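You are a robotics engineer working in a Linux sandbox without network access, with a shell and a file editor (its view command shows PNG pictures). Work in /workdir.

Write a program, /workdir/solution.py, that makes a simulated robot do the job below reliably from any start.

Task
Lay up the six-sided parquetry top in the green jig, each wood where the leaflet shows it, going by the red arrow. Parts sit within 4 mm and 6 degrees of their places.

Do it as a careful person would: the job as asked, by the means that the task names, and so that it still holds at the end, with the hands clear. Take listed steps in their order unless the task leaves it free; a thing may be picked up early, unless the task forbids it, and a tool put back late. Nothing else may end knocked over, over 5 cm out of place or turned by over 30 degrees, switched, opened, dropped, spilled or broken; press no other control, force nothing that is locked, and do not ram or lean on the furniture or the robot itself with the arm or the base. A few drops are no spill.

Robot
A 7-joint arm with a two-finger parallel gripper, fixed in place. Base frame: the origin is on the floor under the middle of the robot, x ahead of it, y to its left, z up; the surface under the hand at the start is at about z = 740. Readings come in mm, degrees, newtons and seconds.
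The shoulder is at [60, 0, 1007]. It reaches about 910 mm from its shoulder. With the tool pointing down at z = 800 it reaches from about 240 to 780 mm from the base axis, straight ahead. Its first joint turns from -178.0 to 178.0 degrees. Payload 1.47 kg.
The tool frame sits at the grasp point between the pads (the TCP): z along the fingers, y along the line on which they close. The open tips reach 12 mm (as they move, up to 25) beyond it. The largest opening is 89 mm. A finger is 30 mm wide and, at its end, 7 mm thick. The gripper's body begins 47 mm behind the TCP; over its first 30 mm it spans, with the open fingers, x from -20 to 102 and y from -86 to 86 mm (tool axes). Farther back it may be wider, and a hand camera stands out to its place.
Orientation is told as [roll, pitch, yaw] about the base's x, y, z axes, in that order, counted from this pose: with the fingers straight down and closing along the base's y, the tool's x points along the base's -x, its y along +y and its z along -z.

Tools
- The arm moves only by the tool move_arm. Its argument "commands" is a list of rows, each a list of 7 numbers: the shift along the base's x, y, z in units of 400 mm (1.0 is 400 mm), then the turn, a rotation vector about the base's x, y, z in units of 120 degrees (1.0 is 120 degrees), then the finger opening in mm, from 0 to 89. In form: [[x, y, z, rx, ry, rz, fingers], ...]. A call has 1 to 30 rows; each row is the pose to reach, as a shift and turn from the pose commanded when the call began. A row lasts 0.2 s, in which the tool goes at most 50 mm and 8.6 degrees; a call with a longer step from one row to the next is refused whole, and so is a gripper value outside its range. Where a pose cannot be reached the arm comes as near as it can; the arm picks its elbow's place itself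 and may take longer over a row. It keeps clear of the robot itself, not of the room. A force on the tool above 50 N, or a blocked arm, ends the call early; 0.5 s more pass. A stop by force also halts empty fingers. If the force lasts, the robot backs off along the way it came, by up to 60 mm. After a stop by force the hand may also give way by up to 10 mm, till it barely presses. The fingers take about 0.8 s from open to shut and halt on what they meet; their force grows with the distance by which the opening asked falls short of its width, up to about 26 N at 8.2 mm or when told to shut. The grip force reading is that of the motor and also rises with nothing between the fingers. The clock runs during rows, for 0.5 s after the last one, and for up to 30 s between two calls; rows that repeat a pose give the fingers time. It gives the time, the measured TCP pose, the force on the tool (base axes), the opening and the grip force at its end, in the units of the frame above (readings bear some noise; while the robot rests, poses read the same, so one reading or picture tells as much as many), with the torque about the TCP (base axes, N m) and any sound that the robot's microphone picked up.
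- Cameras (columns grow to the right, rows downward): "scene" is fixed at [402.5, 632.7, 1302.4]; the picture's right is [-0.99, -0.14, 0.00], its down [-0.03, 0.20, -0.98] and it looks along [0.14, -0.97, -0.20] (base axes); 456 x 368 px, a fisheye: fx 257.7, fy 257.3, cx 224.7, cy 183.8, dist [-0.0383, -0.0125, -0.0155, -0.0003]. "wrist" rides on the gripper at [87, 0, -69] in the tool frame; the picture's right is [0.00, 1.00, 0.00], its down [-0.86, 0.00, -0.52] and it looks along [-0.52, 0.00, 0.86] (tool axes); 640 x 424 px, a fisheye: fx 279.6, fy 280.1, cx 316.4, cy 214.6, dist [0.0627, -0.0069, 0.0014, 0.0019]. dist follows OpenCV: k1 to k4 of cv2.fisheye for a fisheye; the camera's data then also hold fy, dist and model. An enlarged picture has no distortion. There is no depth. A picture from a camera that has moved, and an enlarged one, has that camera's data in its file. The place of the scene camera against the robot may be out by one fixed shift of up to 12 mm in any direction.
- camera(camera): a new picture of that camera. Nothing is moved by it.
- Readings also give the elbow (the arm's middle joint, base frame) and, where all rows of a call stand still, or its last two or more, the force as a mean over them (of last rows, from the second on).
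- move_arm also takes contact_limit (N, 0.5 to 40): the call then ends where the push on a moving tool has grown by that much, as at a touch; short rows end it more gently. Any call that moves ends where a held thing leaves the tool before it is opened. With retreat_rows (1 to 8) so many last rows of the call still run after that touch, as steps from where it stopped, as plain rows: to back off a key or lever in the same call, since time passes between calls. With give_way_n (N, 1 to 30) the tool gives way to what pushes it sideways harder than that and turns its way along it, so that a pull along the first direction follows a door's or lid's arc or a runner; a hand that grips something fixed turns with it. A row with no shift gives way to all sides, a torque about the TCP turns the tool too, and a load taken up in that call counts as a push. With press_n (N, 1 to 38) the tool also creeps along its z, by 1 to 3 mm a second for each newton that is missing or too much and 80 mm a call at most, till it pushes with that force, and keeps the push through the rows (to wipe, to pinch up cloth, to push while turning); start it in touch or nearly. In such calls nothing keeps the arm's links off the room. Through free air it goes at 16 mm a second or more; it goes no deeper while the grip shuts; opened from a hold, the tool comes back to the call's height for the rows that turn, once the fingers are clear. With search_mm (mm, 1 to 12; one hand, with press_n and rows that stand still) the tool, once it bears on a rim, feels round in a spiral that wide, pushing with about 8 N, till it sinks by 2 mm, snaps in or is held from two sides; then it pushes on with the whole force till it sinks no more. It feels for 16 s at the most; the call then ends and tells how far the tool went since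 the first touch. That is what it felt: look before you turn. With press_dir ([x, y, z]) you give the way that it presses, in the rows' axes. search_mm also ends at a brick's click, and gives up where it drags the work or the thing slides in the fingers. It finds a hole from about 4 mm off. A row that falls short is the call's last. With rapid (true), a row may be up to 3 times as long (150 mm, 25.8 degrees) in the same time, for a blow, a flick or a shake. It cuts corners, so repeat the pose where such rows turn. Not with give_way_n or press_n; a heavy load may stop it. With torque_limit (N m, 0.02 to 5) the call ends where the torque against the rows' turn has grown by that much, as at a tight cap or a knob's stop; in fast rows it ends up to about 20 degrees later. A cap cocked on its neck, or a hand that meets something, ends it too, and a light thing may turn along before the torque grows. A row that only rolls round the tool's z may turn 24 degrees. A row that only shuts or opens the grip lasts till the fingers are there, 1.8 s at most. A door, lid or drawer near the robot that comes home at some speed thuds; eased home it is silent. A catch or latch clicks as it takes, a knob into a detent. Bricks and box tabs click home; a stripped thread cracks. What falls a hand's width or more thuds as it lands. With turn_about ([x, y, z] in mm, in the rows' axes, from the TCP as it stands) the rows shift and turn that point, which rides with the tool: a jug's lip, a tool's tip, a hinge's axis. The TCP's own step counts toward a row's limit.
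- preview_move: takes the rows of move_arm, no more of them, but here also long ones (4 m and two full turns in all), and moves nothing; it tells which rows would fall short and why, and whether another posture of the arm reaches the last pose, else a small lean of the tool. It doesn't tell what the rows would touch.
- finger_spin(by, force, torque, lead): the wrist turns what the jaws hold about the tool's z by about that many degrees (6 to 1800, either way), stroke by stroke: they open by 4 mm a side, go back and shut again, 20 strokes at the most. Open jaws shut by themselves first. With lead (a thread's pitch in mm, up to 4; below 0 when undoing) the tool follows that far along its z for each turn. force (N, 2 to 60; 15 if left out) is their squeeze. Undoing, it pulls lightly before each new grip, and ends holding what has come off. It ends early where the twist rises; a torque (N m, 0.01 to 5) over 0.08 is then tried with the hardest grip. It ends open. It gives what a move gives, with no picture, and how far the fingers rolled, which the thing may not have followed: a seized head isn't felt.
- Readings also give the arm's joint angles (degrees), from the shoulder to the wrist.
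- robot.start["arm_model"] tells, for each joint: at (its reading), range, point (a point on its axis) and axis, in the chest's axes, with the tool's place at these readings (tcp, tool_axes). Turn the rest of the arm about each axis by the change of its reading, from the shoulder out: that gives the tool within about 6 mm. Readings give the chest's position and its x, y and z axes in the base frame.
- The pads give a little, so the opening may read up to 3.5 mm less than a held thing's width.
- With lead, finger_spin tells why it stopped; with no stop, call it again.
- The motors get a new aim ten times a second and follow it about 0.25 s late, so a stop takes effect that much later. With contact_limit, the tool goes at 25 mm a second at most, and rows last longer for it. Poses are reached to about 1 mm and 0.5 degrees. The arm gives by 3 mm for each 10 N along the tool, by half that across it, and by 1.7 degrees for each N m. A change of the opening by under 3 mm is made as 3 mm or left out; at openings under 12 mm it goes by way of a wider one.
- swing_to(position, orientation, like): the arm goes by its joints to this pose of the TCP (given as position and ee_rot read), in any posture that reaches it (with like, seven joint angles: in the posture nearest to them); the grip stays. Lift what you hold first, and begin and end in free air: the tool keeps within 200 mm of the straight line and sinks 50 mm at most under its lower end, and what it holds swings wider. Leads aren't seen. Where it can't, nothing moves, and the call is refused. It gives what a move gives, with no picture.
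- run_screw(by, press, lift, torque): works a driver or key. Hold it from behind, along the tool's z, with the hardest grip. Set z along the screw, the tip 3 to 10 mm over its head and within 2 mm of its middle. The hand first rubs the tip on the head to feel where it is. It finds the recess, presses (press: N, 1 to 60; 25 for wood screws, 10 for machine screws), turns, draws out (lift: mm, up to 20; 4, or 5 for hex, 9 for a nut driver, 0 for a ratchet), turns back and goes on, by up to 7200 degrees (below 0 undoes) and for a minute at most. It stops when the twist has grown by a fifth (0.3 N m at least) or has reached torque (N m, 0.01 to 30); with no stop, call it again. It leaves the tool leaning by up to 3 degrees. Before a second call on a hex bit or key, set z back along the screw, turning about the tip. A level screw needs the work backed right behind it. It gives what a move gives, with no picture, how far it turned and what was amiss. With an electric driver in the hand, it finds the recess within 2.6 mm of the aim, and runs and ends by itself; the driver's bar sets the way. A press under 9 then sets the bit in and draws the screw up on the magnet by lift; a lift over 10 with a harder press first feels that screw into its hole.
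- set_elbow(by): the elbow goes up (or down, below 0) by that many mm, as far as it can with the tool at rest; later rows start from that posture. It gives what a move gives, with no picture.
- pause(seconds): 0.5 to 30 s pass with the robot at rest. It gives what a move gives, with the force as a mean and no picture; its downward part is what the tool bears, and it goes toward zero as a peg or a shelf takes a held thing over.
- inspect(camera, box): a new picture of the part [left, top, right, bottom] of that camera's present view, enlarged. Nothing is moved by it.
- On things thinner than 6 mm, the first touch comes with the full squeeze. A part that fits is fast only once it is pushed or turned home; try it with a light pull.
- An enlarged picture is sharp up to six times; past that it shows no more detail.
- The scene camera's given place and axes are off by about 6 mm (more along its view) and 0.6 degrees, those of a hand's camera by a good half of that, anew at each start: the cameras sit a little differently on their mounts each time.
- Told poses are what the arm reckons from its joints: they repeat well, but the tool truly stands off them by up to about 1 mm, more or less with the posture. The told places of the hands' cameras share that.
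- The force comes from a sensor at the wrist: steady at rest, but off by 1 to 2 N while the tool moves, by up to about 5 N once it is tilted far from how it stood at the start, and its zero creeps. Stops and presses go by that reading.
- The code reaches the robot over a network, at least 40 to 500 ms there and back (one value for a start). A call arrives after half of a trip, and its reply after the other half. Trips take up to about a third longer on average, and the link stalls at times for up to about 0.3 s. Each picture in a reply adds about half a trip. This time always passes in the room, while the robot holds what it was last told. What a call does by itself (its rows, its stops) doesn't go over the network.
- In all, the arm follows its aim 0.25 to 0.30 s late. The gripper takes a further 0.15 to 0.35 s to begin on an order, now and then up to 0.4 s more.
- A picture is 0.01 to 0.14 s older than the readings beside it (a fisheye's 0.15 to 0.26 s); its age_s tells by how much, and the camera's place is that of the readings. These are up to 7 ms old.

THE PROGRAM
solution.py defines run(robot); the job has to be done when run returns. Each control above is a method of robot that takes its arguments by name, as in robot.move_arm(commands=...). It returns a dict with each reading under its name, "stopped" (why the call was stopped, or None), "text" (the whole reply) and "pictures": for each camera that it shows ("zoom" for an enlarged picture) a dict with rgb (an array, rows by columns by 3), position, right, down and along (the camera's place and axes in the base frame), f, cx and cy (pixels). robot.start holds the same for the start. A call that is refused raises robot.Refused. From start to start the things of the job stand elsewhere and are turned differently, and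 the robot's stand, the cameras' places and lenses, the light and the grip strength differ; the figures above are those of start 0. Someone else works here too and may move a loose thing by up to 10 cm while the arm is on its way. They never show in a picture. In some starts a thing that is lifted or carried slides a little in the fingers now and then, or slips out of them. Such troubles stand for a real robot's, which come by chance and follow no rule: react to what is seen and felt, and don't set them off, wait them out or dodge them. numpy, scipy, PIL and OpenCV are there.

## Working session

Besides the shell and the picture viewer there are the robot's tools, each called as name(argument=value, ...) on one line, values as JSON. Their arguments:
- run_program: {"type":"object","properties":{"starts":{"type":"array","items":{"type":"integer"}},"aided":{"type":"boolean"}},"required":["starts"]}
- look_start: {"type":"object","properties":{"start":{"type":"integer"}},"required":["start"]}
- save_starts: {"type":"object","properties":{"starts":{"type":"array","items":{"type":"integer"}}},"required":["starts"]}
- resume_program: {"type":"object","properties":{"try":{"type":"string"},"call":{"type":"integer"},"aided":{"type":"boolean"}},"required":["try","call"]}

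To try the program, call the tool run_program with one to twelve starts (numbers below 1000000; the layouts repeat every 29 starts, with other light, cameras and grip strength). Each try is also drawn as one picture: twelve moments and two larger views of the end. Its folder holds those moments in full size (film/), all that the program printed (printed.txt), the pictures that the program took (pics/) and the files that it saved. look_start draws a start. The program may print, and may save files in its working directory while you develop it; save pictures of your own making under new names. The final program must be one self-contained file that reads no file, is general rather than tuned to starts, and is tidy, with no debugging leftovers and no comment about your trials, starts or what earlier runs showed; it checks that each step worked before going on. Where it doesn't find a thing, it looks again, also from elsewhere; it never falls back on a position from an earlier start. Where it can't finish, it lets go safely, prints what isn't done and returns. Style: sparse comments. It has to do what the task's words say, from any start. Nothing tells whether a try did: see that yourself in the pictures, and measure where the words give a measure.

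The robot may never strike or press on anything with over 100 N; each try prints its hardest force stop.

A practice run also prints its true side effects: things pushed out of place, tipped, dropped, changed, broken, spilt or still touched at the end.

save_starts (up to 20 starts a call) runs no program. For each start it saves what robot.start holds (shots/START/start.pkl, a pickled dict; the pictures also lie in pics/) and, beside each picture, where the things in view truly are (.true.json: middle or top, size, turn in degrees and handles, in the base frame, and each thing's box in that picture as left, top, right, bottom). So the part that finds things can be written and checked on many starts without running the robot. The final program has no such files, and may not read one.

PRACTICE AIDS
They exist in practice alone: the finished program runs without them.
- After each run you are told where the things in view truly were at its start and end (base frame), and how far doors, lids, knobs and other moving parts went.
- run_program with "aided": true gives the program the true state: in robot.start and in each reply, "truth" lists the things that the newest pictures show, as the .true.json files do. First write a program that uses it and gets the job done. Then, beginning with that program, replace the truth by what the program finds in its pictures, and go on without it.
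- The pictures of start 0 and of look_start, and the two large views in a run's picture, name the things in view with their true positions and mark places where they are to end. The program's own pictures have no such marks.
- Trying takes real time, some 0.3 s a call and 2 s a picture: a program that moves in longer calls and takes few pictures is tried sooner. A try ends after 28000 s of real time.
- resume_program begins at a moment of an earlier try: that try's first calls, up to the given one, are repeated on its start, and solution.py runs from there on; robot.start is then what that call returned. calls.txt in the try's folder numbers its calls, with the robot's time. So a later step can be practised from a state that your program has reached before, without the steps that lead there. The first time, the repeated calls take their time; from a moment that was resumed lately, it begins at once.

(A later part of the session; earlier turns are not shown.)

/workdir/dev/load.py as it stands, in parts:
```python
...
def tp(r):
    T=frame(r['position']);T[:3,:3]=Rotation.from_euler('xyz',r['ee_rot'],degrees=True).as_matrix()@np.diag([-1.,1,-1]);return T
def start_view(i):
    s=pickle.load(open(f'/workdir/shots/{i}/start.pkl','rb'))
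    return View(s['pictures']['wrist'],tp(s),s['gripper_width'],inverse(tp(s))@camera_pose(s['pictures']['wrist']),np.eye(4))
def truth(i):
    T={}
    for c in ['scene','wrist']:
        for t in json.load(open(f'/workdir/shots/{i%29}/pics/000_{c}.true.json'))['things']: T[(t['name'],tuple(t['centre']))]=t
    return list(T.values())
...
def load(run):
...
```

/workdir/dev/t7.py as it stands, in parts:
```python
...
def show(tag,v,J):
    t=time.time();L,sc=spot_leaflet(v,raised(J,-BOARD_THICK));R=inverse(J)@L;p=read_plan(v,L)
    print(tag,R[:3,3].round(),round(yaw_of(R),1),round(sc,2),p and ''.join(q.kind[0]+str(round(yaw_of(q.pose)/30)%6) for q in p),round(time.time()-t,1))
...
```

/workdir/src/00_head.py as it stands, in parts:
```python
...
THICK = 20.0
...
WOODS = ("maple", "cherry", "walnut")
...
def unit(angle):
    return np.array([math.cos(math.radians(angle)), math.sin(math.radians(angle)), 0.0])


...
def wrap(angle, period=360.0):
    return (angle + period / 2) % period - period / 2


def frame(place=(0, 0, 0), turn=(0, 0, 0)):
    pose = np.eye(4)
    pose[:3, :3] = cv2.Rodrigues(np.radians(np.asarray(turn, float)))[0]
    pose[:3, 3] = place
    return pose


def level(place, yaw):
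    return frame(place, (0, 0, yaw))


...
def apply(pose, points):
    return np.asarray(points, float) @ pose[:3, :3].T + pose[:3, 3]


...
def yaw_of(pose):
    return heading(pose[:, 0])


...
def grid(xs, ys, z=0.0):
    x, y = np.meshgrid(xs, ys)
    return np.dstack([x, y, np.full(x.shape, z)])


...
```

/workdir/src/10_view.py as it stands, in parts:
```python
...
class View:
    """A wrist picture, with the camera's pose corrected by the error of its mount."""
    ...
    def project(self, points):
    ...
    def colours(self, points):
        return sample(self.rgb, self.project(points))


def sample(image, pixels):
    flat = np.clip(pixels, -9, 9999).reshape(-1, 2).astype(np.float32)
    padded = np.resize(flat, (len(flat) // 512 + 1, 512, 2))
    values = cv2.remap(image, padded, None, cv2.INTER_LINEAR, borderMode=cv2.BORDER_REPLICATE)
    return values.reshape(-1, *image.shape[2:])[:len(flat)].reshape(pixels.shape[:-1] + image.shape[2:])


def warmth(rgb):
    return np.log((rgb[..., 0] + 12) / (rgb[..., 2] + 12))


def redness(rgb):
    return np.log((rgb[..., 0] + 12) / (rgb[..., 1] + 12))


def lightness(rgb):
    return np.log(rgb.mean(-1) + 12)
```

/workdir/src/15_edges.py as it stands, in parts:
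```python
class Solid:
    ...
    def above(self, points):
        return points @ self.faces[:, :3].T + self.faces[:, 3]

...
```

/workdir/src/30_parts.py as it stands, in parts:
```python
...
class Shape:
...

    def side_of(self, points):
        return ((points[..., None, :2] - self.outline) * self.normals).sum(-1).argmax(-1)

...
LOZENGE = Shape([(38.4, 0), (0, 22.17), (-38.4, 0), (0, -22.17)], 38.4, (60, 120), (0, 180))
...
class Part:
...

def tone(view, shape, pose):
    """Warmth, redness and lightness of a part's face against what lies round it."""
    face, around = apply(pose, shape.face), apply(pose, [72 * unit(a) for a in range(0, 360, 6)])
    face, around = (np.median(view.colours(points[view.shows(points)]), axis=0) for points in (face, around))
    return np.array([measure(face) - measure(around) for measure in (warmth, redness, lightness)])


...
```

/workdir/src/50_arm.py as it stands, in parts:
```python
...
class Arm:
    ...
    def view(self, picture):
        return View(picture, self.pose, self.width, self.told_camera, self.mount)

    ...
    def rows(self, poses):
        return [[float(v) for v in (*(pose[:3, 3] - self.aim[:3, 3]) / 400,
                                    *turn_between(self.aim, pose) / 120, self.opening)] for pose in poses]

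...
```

View /tmp/a.png

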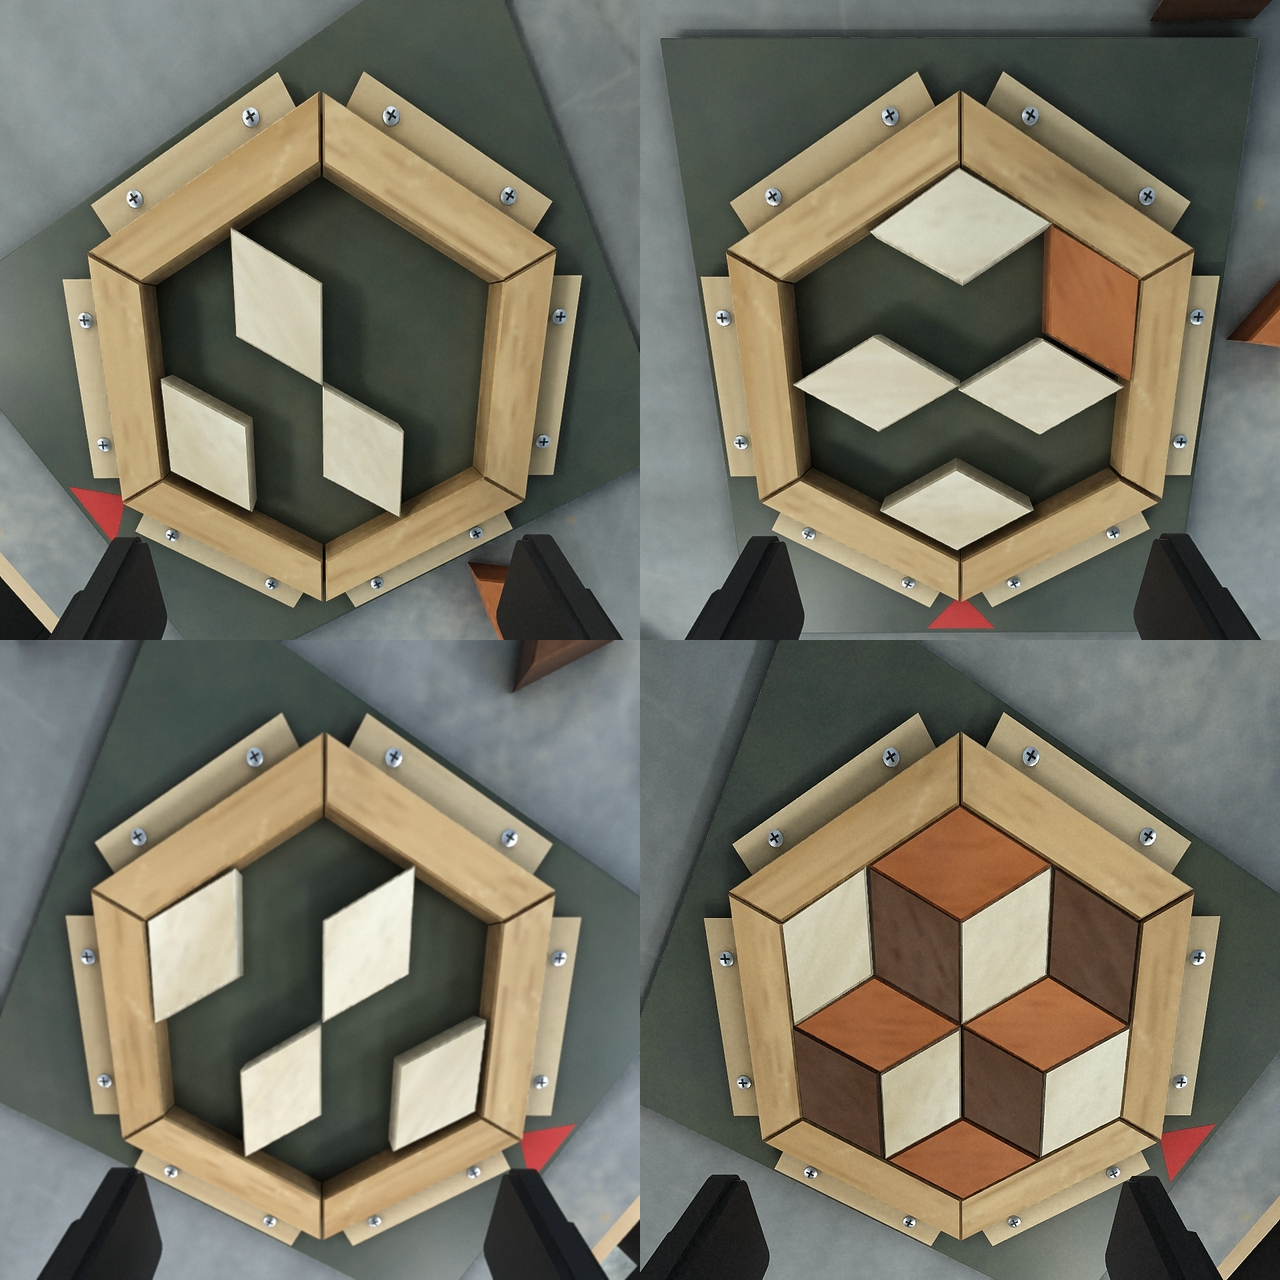

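```bash
cd /workdir && cat > dev/t16.py <<'E'
exec(open('/workdir/dev/load.py').read())
def calls(run,upto=10**9):
    f=open(f'/workdir/runs/{run}/calls.pkl','rb');n=0
    while n<upto:
        try: name,k,r=pickle.load(f)
        except EOFError: break
        if name=='keep': continue
        if name!='start': n+=1
        yield n,name,k,r
for n,name,k,r in calls('010_start19',316):
    if 254<=n<=264 or 305<=n<=315:
        T=r.get('truth'); T=T['things'] if isinstance(T,dict) else T
        print(n,name,list(r.get('pictures',{})),[(t['name'][:3],t['centre'],t.get('turn')) for t in T or [] if ('maple' in t['name'] or 'cherry' in t['name']) and abs(t['centre'][0]-570)<100 and abs(t['centre'][1]-100)<100])
print(T[0])
E
python3 dev/t16.py
```

```text
254 inspect ['zoom'] [('map', [507.0, 101.0, 793.0], None), ('map', [575.0, 62.0, 759.0], None), ('map', [575.0, 139.0, 759.0], None)]
255 camera ['wrist'] [('map', [507.0, 101.0, 793.0], None), ('map', [575.0, 62.0, 759.0], None), ('map', [575.0, 139.0, 759.0], None)]
256 move_arm [] [('map', [507.0, 100.0, 780.0], None), ('map', [575.0, 62.0, 759.0], None), ('map', [575.0, 139.0, 759.0], None)]
257 move_arm [] [('map', [508.0, 100.0, 769.0], None), ('map', [575.0, 62.0, 759.0], None), ('map', [575.0, 139.0, 759.0], None)]
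258 move_arm [] [('map', [512.0, 102.0, 759.0], None), ('map', [575.0, 62.0, 759.0], None), ('map', [575.0, 139.0, 759.0], None)]
259 move_arm [] [('map', [512.0, 102.0, 759.0], None), ('map', [575.0, 62.0, 759.0], None), ('map', [575.0, 139.0, 759.0], None)]
260 move_arm [] [('map', [512.0, 102.0, 759.0], None), ('map', [575.0, 62.0, 759.0], None), ('map', [575.0, 139.0, 759.0], None)]
261 move_arm [] [('map', [512.0, 102.0, 759.0], None), ('map', [575.0, 62.0, 759.0], None), ('map', [575.0, 139.0, 759.0], None)]
262 move_arm [] [('map', [512.0, 102.0, 759.0], None), ('map', [575.0, 62.0, 759.0], None), ('map', [575.0, 139.0, 759.0], None)]
263 move_arm [] [('map', [512.0, 102.0, 759.0], None), ('map', [575.0, 62.0, 759.0], None), ('map', [575.0, 139.0, 759.0], None)]
264 inspect ['zoom'] [('map', [512.0, 102.0, 759.0], None), ('map', [575.0, 62.0, 759.0], None), ('map', [575.0, 139.0, 759.0], None)]
305 inspect ['zoom'] [('map', [512.0, 102.0, 759.0], None), ('map', [641.0, 100.0, 759.0], None), ('map', [575.0, 62.0, 759.0], None), ('map', [575.0, 139.0, 759.0], None), ('che', [608.0, 41.0, 793.0], None)]
306 camera ['wrist'] [('map', [512.0, 102.0, 759.0], None), ('map', [641.0, 100.0, 759.0], None), ('map', [575.0, 62.0, 759.0], None), ('map', [575.0, 139.0, 759.0], None), ('che', [608.0, 41.0, 793.0], None)]
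307 move_arm [] [('map', [512.0, 102.0, 759.0], None), ('map', [641.0, 100.0, 759.0], None), ('map', [575.0, 62.0, 759.0], None), ('map', [575.0, 139.0, 759.0], None), ('che', [608.0, 42.0, 780.0], None)]
308 move_arm [] [('map', [512.0, 102.0, 759.0], None), ('map', [641.0, 100.0, 759.0], None), ('map', [574.0, 62.0, 759.0], None), ('map', [575.0, 139.0, 759.0], None), ('che', [608.0, 43.0, 769.0], None)]
309 move_arm [] [('map', [512.0, 102.0, 759.0], None), ('map', [641.0, 100.0, 759.0], None), ('map', [573.0, 63.0, 759.0], None), ('map', [575.0, 139.0, 759.0], None), ('che', [609.0, 42.0, 759.0], None)]
310 move_arm [] [('map', [512.0, 102.0, 759.0], None), ('map', [641.0, 100.0, 759.0], None), ('map', [573.0, 63.0, 759.0], None), ('map', [575.0, 139.0, 759.0], None), ('che', [609.0, 42.0, 759.0], None)]
311 move_arm [] [('map', [512.0, 102.0, 759.0], None), ('map', [641.0, 100.0, 759.0], None), ('map', [573.0, 63.0, 759.0], None), ('map', [575.0, 139.0, 759.0], None), ('che', [609.0, 42.0, 759.0], None)]
312 move_arm [] [('map', [512.0, 102.0, 759.0], None), ('map', [641.0, 100.0, 759.0], None), ('map', [573.0, 63.0, 759.0], None), ('map', [575.0, 139.0, 759.0], None), ('che', [610.0, 42.0, 759.0], None)]
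313 move_arm [] [('map', [512.0, 102.0, 759.0], None), ('map', [641.0, 100.0, 759.0], None), ('map', [573.0, 63.0, 759.0], None), ('map', [575.0, 139.0, 759.0], None), ('che', [610.0, 42.0, 759.0], None)]
314 move_arm [] [('map', [512.0, 102.0, 759.0], None), ('map', [641.0, 100.0, 759.0], None), ('map', [573.0, 63.0, 759.0], None), ('map', [575.0, 139.0, 759.0], None), ('che', [610.0, 42.0, 759.0], None)]
315 inspect ['zoom'] [('map', [512.0, 102.0, 759.0], None), ('map', [641.0, 100.0, 759.0], None), ('map', [573.0, 63.0, 759.0], None), ('map', [575.0, 139.0, 759.0], None), ('che', [610.0, 42.0, 759.0], None)]
{'name': 'mitred border strip', 'centre': [575.0, 190.0, 759.0], 'size': [115.0, 22.0, 20.0], 'yaw': -180.0, 'tilt': 0, 'foot_top_z': [749.0, 769.0]}
```

```bash
cd /workdir && cat > dev/mk_top.py <<'E'
exec(open('/workdir/dev/load.py').read())
D=[]
for s in (20,21,19,4):
    K,V=load(f'010_start{s}')
    cal=[k for k in K if k['tag']=='cal'][-1]
    for k in [k for k in K if k['tag']=='top'][:24]:
        D.append(dict(s=s,n=k['n'],laid=k['laid'],pose=k['pose'],p=k['view'].p,last={a:b for a,b in k['view'].last.items() if a!='pictures'},T0=k['view'].T0,truth=k['view'].truth,J=cal['J'],M=cal['M']))
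pickle.dump(D,open('/workdir/dev/top.pkl','wb'));print(len(D))
E
python3 dev/mk_top.py
cat > dev/t17.py <<'E'
exec(open('/workdir/dev/load.py').read())
def rim(shape,grow,count=8):
    ring=shape.ring(grow,THICK/2)
    share=np.linspace(0.1,0.9,count)[:,None,None]
    return (ring+share*(np.roll(ring,-1,0)-ring)).reshape(-1,3)
def track(view,part,T=0.6,G=(-2.2,-1.3,-0.3,0.4)):
    shape=part.shape
    face=np.median(view.colours(apply(part.pose,shape.face)),axis=0)
    rims=np.array([rim(shape,g) for g in G])
    pose=part.pose
    for step,count in ((1.2,6),(0.4,4),(0.15,2)):
        span=step*np.arange(-count,count+1)
        trials=np.array([pose@level((0,0,0),1.4*t) for t in span])
        sh=grid(span,span).reshape(-1,3)
        pts=np.array([apply(t,rims) for t in trials])[:,None]+sh[None,:,None,None]
        unlike=np.tanh(np.linalg.norm(np.log((view.colours(pts)+12)/(face+12)),axis=-1)/T).mean(-1)
        sc=unlike@np.array([-.5,-.5,.5,.5])
        i,j=np.unravel_index(sc.argmax(),sc.shape)
        pose=frame(sh[j])@trials[i]
    return pose,sc.max()
D=pickle.load(open('/workdir/dev/top.pkl','rb'))
for T in (0.4,0.8):
  E=[];t0=time.time()
  for d in D:
    v=View(d['p'],tp(d['last']),d['last']['gripper_width'],d['T0'],d['M']);v.pose=d['pose']
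    tr=d['truth'];tr=tr['things'] if isinstance(tr,dict) else tr
    for i,kind,P in d['laid']:
        c=[t for t in tr if kind in t['name']]
        if not c: continue
        t=min(c,key=lambda t:np.linalg.norm(np.array(t['centre'])-P[:3,3]))
        d0=np.linalg.norm(np.array(t['centre'])[:2]-P[:2,3])
        if d0>20: continue
        Q,s=track(v,Part(kind,P),T)
        E.append((d['s'],d['n'],i,(('strip',)+WOODS).index(kind),d0,*(Q[:2,3]-t['centre'][:2]),wrap(yaw_of(Q)-t['yaw'],30),s))
  E=np.array(E);print(T,len(E),(time.time()-t0)/len(E))
  for s in (20,21,19,4):
    m=E[:,0]==s; E[m,5:7]-=np.median(E[m,5:7],axis=0)
  for k in range(4):
    e=E[(E[:,3]==k)&(E[:,4]<8)];print(k,len(e),e[:,5:8].std(0),abs(e[:,5:8]).max(0),np.percentile(e[:,8],[0,5,50,100]))
  print(E[E[:,4]>=6][:20])
E
python3 dev/t17.py
```

```text
90
0.4 826 0.05007584822379937
0 480 [0.5  0.43 0.25] [1.6  1.5  0.94] [0.46 0.58 0.7  0.85]
1 215 [0.32 0.36 0.49] [1.38 1.23 1.72] [0.49 0.68 0.83 0.91]
2 106 [0.4  0.38 0.32] [0.99 1.03 1.08] [0.62 0.66 0.75 0.83]
3 6 [0.08 0.2  0.27] [0.5  0.46 0.87] [0.7  0.7  0.74 0.75]
[[ 19.   296.     6.     1.     6.26   0.86   0.87   0.19   0.77]
 [ 19.   357.     6.     1.    10.2   -2.6   -4.33   0.37   0.41]
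 [ 19.   399.     6.     1.     9.74  -0.38   1.1   -2.03   0.52]
 [ 19.   441.     6.     1.     8.5    0.5   -0.36  -0.32   0.74]
 [ 19.   483.     6.     1.     9.09  -0.11  -1.07  -0.2    0.53]
 [ 19.   525.     6.     1.     9.52   0.05  -1.53   2.29   0.43]
 [ 19.   567.     6.     1.     9.88  -2.39  -4.15  -0.06   0.43]
 [ 19.   609.     6.     1.    10.97  -2.23   3.72  -0.74   0.38]
 [ 19.   651.     6.     1.    12.93  -3.08  -4.96  -1.42   0.31]
 [ 19.   693.     6.     1.    14.67  -6.01  -9.97  -5.97   0.16]
 [ 19.   735.     6.     1.    14.93  -5.14  -0.79  11.53   0.12]
 [ 19.   777.     6.     1.    15.2   -7.49   4.15  10.98   0.11]
 [ 19.   819.     6.     1.    17.36  -9.52  -1.12 -12.73   0.07]
 [ 19.   861.     6.     1.    17.86  -8.51  -0.72  12.15   0.07]
 [  4.   261.     9.     1.     6.15   0.35   0.24  -0.13   0.83]
 [  4.   280.     9.     1.     6.45   0.63   0.32  -0.29   0.83]
 [  4.   322.     9.     1.     9.66  -0.49  -0.31   0.76   0.65]
 [  4.   364.     9.     1.    12.28  -3.04  -3.75   0.57   0.4 ]
 [  4.   406.     9.     1.    11.96  -4.33  -6.74   0.4    0.36]
 [  4.   448.     9.     1.    13.47  -3.91   7.43   1.92   0.27]]
0.8 826 0.04946855367240259
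0 480 [0.5  0.45 0.27] [1.57 1.31 1.07] [0.47 0.56 0.66 0.81]
1 215 [0.3  0.36 0.49] [1.   1.39 1.93] [0.5  0.59 0.75 0.91]
2 106 [0.38 0.34 0.31] [1.31 1.14 0.92] [0.51 0.54 0.65 0.83]
3 6 [0.08 0.2  0.17] [0.5  0.36 0.8 ] [0.6  0.61 0.69 0.73]
[[ 19.   296.     6.     1.     6.26   0.61   0.96  -0.02   0.73]
 [ 19.   357.     6.     1.    10.2   -2.59  -4.09   0.58   0.4 ]
 [ 19.   399.     6.     1.     9.74  -0.53  -1.01   0.35   0.65]
 [ 19.   441.     6.     1.     8.5    0.36  -0.12  -0.53   0.71]
 [ 19.   483.     6.     1.     9.09   0.05  -0.97   1.76   0.54]
 [ 19.   525.     6.     1.     9.52   0.06  -1.43   2.29   0.47]
 [ 19.   567.     6.     1.     9.88  -2.38  -3.96   0.08   0.41]
 [ 19.   609.     6.     1.    10.97  -2.23   3.56  -1.3    0.36]
 [ 19.   651.     6.     1.    12.93  -2.97  -4.37  -1.42   0.3 ]
 [ 19.   693.     6.     1.    14.67  -6.56  -9.33  -5.55   0.15]
 [ 19.   735.     6.     1.    14.93  -6.04   0.76  11.39   0.12]
 [ 19.   777.     6.     1.    15.2   -7.73   4.8    9.86   0.12]
 [ 19.   819.     6.     1.    17.36 -20.71  -7.17 -13.29   0.1 ]
 [ 19.   861.     6.     1.    17.86 -20.25  -8.47  11.73   0.08]
 [  4.   261.     9.     1.     6.15   0.16  -0.02  -0.13   0.71]
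 [  4.   280.     9.     1.     6.45   0.45   0.22  -0.08   0.72]
 [  4.   322.     9.     1.     9.66  -0.28  -0.42   1.46   0.63]
 [  4.   364.     9.     1.    12.28  -3.08  -3.86   0.92   0.38]
 [  4.   406.     9.     1.    11.96  -3.42  -5.5    0.75   0.33]
 [  4.   448.     9.     1.    13.47  -4.1    7.22   1.92   0.24]]
```

```bash
cd /workdir && cat > dev/t18.py <<'E'
exec(open('/workdir/dev/load.py').read())
for r in ['007_start1','007_start13','007_start16','007_start19','007_start25','008_start20','010_start20']:
    try: K,V=load(r)
    except Exception as e: print(r,e);continue
    s=int(r.split('start')[1]); T=truth(s)
    out={}
    for k in K:
        if k['tag']=='tone':
            t=min(T,key=lambda t:np.linalg.norm(np.array(t['centre'])[:2]-k['P'][:2,3]))
            if np.linalg.norm(np.array(t['centre'])[:2]-k['P'][:2,3])<4:
                v=k['view']()
                c=np.median(v.colours(apply(k['P'],LOZENGE.face)),axis=0)
                out.setdefault(t['name'],[]).append((*k['t'],warmth(c),redness(c),lightness(c)))
    for n,a in sorted(out.items()):
        a=np.array(a);print(r,n[:6],len(a),a.min(0),a.max(0))
E
python3 dev/t18.py
```

```text
010_start20 cherry 13 [ 0.85  0.48 -0.22  0.79  0.41  4.31] [ 1.03  0.55 -0.09  0.92  0.47  4.63]
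010_start20 maple  16 [0.18 0.06 0.31 0.14 0.01 5.06] [0.26 0.1  0.47 0.22 0.05 5.26]
010_start20 walnut 8 [ 0.44  0.28 -0.67  0.37  0.2   4.05] [ 0.57  0.33 -0.47  0.46  0.25  4.43]
```

```bash
cd /workdir && cat > src/35_strays.py <<'E'
# ---------------------------------------------------------------- parts that have fallen

class Sighting:
    """A picture made ready to judge many poses of a part at once."""

    def __init__(self, view, colour, parts):
        self.view = view
        smooth = cv2.GaussianBlur(view.rgb, (0, 0), 1.2)
        dx, dy = cv2.Sobel(smooth, -1, 1, 0), cv2.Sobel(smooth, -1, 0, 1)
        edges = cv2.Canny(np.int16(dx), np.int16(dy), 14, 30, L2gradient=True) > 0
        runs = 90 + np.degrees(np.arctan2(2 * (dx * dy).sum(2), (dx * dx - dy * dy).sum(2))) / 2
        self.gaps = np.array([cv2.distanceTransform(np.uint8(~edges | (abs(wrap(runs - way, 180)) > 16)), cv2.DIST_L2, 3)
                              for way in range(0, 180, 15)])
        self.wood = np.exp(-sum(((measure(smooth) - measure(colour)) / spread) ** 2
                                for measure, spread in ((warmth, 0.25), (redness, 0.14), (lightness, 0.7))))
        self.cover = np.zeros(edges.shape, np.float32)
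        for part in parts:
            top = apply(part.pose, part.shape.ring(0, THICK / 2))
            cv2.fillConvexPoly(self.cover, np.int32(view.project(top).clip(-9999, 9999)), top[:, 2].min() - 3)

    def cells(self, pixels):
        cells = (pixels + 0.5).clip(0, np.array(self.cover.shape[::-1]) - 1).astype(int)
        return cells[..., 1], cells[..., 0]

    def judge(self, solid, turns, places, within):
        """From 0 to 1 for each pose: how well its edges and its colour show."""
        view, some = self.view, slice(1, None, 3)
        arms, ways = (rows[some] @ turns.transpose(0, 2, 1) for rows in (solid.points, solid.ways))
        points = places[:, None] + arms
        eye = np.einsum("nij,ni->nj", turns, view.eye - places)
        facing = (solid.above(eye) > 0)[:, solid.sides[some]].any(-1)
        pixels = view.project(points)
        step = view.project(points + ways) - pixels
        way = np.rint(np.degrees(np.arctan2(step[..., 1], step[..., 0])) / 15).astype(int) % 12
        cells = self.cells(pixels)
        gaps = self.gaps[(way, *cells)] * np.linalg.norm(eye, axis=1, keepdims=True) / view.focal[0]
        shown = np.where(points[..., 2] < self.cover[cells], 0.5, 1 / (1 + (gaps / within) ** 2))
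        middle = view.project(places)[:, None]
        wood = self.wood[self.cells(middle + 0.7 * (pixels - middle))].mean(1)
        return (shown * facing).sum(1) / facing.sum(1) * np.minimum(0.3 + wood, 1)


def find_stray(views, kind, colour, middle, radius, parts, height_at):
    """The part of this kind that lies anyhow round middle, on a scene whose height height_at gives."""
    random = np.random.default_rng(0)
    solid = Part(kind, None).shape.sharp
    sightings = [Sighting(view, colour, parts) for view in views]
    span = np.arange(-radius - 80, radius + 80, 2.0)
    heights = np.float32(height_at(grid(middle[0] + span, middle[1] + span)))

    def sunk(turns, places):
        core = places[:, None] + 0.85 * solid.points[::3] @ turns.transpose(0, 2, 1)
        return sample(heights, (core[..., :2] - middle[:2] - span[0]) / 2) - core[..., 2]

    def judge(turns, places, within):
        shown = np.mean([sighting.judge(solid, turns, places, within) for sighting in sightings], axis=0)
        return shown - sunk(turns, places).clip(0, 8).mean(1) / 10

    def guesses(count):
        places = middle + random.uniform(-radius, radius, (4 * count, 3)) * (1, 1, 0)
        wood = np.mean([each.wood[each.cells(each.view.project(places))] for each in sightings], axis=0)
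        places = places[random.choice(len(places), count, p=(wood ** 3 + 1e-9) / (wood ** 3 + 1e-9).sum())]
        leans = random.normal(size=(count, 3)) * random.choice([0, 0, 10, 20, 30, 70], (count, 1))
        leans[::12] = (90, 0, 0) if kind == "strip" else 90 * unit(30)
        turns = (Rotation.from_euler("z", random.uniform(0, 360, (count, 1)), degrees=True)
                 * Rotation.from_rotvec(leans * random.choice([-1, 1], (count, 1)), degrees=True)).as_matrix()
        places[:, 2] += sunk(turns, places).max(1) + 1.5
        return turns, places, judge(turns, places, 4)

    turns, places, scores = map(np.concatenate, zip(*(guesses(3000) for _ in range(12))))
    for size, within, rounds in ((1500, 4, 12), (600, 3, 25), (200, 2, 50), (50, 1.4, 100), (12, 1, 150)):
        best = np.argsort(-scores)[:size]
        turns, places = turns[best], places[best]
        scores = judge(turns, places, within)
        for _ in range(rounds):
            steps = within * random.normal(size=(size, 6)) * random.uniform(0.1, 1.2, (size, 1))
            new_turns = Rotation.from_rotvec(2.5 * steps[:, 3:], degrees=True).as_matrix() @ turns
            new_places = places + steps[:, :3]
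            new_scores = judge(new_turns, new_places, within)
            better = new_scores > scores
            turns[better], places[better], scores[better] = new_turns[better], new_places[better], new_scores[better]
    pose = frame(places[scores.argmax()])
    pose[:3, :3] = turns[scores.argmax()]
    return Part(kind, pose if pose[2, 2] > 0 else pose @ frame(turn=(0, 180, 0)), scores.max())


E
python3 - <<'E'
import re
def sub(path,old,new,cnt=1):
    s=open(path).read(); assert s.count(old)>=1,(path,old); open(path,'w').write(s.replace(old,new,cnt))
sub('src/30_parts.py','''    def side_of(self, points):''','''    def rim(self, grow):
        ring = self.ring(grow, THICK / 2)
        return np.vstack([ring + share * (np.roll(ring, -1, 0) - ring) for share in np.linspace(0.1, 0.9, 8)])

    def side_of(self, points):''')
sub('src/30_parts.py','''def tone(view, shape, pose):''','''def face_colour(view, part):
    return np.median(view.colours(apply(part.pose, part.shape.face)), axis=0)


def track(view, part):
    """A level part where its face now shows, close to where it was; the merit tells how clearly."""
    colour, pose = face_colour(view, part), part.pose
    rims = np.array([part.shape.rim(grow) for grow in (-2.2, -1.3, -0.3, 0.4)])
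    for step in (2.0, 1.0, 0.4, 0.15):
        span = step * np.arange(-4, 5)
        turned, shifts = [pose @ level((0, 0, 0), 1.4 * turn) for turn in span], grid(span, span).reshape(-1, 3)
        points = np.array([apply(trial, rims) for trial in turned])[:, None] + shifts[:, None, None]
        unlike = np.tanh(np.linalg.norm(np.log((view.colours(points) + 12) / (colour + 12)), axis=-1) / 0.6)
        merits = unlike.mean(-1) @ (-0.5, -0.5, 0.5, 0.5)
        turn, shift = np.unravel_index(merits.argmax(), merits.shape)
        pose = frame(shifts[shift]) @ turned[turn]
    return Part(part.kind, pose, merits.max())


def tone(view, shape, pose):''')
E
cat > dev/t17.py <<'E'
exec(open('/workdir/dev/load.py').read())
D=pickle.load(open('/workdir/dev/top.pkl','rb'))
if 1:
  E=[];t0=time.time()
  for d in D:
    v=View(d['p'],tp(d['last']),d['last']['gripper_width'],d['T0'],d['M']);v.pose=d['pose']
    tr=d['truth'];tr=tr['things'] if isinstance(tr,dict) else tr
    for i,kind,P in d['laid']:
        c=[t for t in tr if kind in t['name']]
        if not c: continue
        t=min(c,key=lambda t:np.linalg.norm(np.array(t['centre'])-P[:3,3]))
        d0=np.linalg.norm(np.array(t['centre'])[:2]-P[:2,3])
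        if d0>14: continue
        q=track(v,Part(kind,P));Q,s=q.pose,q.merit
        E.append((d['s'],d['n'],i,(('strip',)+WOODS).index(kind),d0,*(Q[:2,3]-t['centre'][:2]),wrap(yaw_of(Q)-t['yaw'],30),s))
  E=np.array(E);print(len(E),(time.time()-t0)/len(E))
  for s in (20,21,19,4):
    m=E[:,0]==s; E[m,5:7]-=np.median(E[m,5:7],axis=0)
  for k in range(4):
    e=E[(E[:,3]==k)&(E[:,4]<8)];print(k,len(e),e[:,5:8].std(0),abs(e[:,5:8]).max(0),np.percentile(e[:,8],[0,5,50,100]))
  print(E[E[:,4]>=8][:20])
E
python3 dev/t17.py; nproc; python3 -c "import scipy,cv2,numpy;print(scipy.__version__,cv2.__version__,numpy.__version__)"
```

```text
819 0.04474271056998489
0 480 [0.5  0.43 0.25] [1.57 1.32 1.04] [0.49 0.59 0.69 0.83]
1 215 [0.3  0.35 0.48] [0.99 1.48 1.65] [0.52 0.63 0.8  0.92]
2 106 [0.37 0.36 0.29] [0.94 1.18 0.88] [0.57 0.61 0.71 0.85]
3 6 [0.1  0.18 0.11] [0.45 0.36 0.54] [0.66 0.67 0.73 0.77]
[[ 19.   357.     6.     1.    10.2   -0.27  -0.23   0.23   0.72]
 [ 19.   399.     6.     1.     9.74  -0.2   -0.35   0.07   0.74]
 [ 19.   441.     6.     1.     8.5    0.48  -0.16  -0.53   0.74]
 [ 19.   483.     6.     1.     9.09   0.32   0.34  -0.13   0.75]
 [ 19.   525.     6.     1.     9.52   0.53   0.28   0.4    0.73]
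 [ 19.   567.     6.     1.     9.88  -0.21   0.3   -0.55   0.75]
 [ 19.   609.     6.     1.    10.97  -0.    -0.18  -0.6    0.73]
 [ 19.   651.     6.     1.    12.93  -0.65  -0.51   0.05   0.7 ]
 [  4.   322.     9.     1.     9.66  -0.05   0.52   0.48   0.81]
 [  4.   364.     9.     1.    12.28  -0.26   0.59   0.29   0.8 ]
 [  4.   406.     9.     1.    11.96   0.36   0.19   0.68   0.75]
 [  4.   448.     9.     1.    13.47  -0.28  -1.09   1.64   0.53]]
2
1.16.1 4.12.0 2.3.5
```

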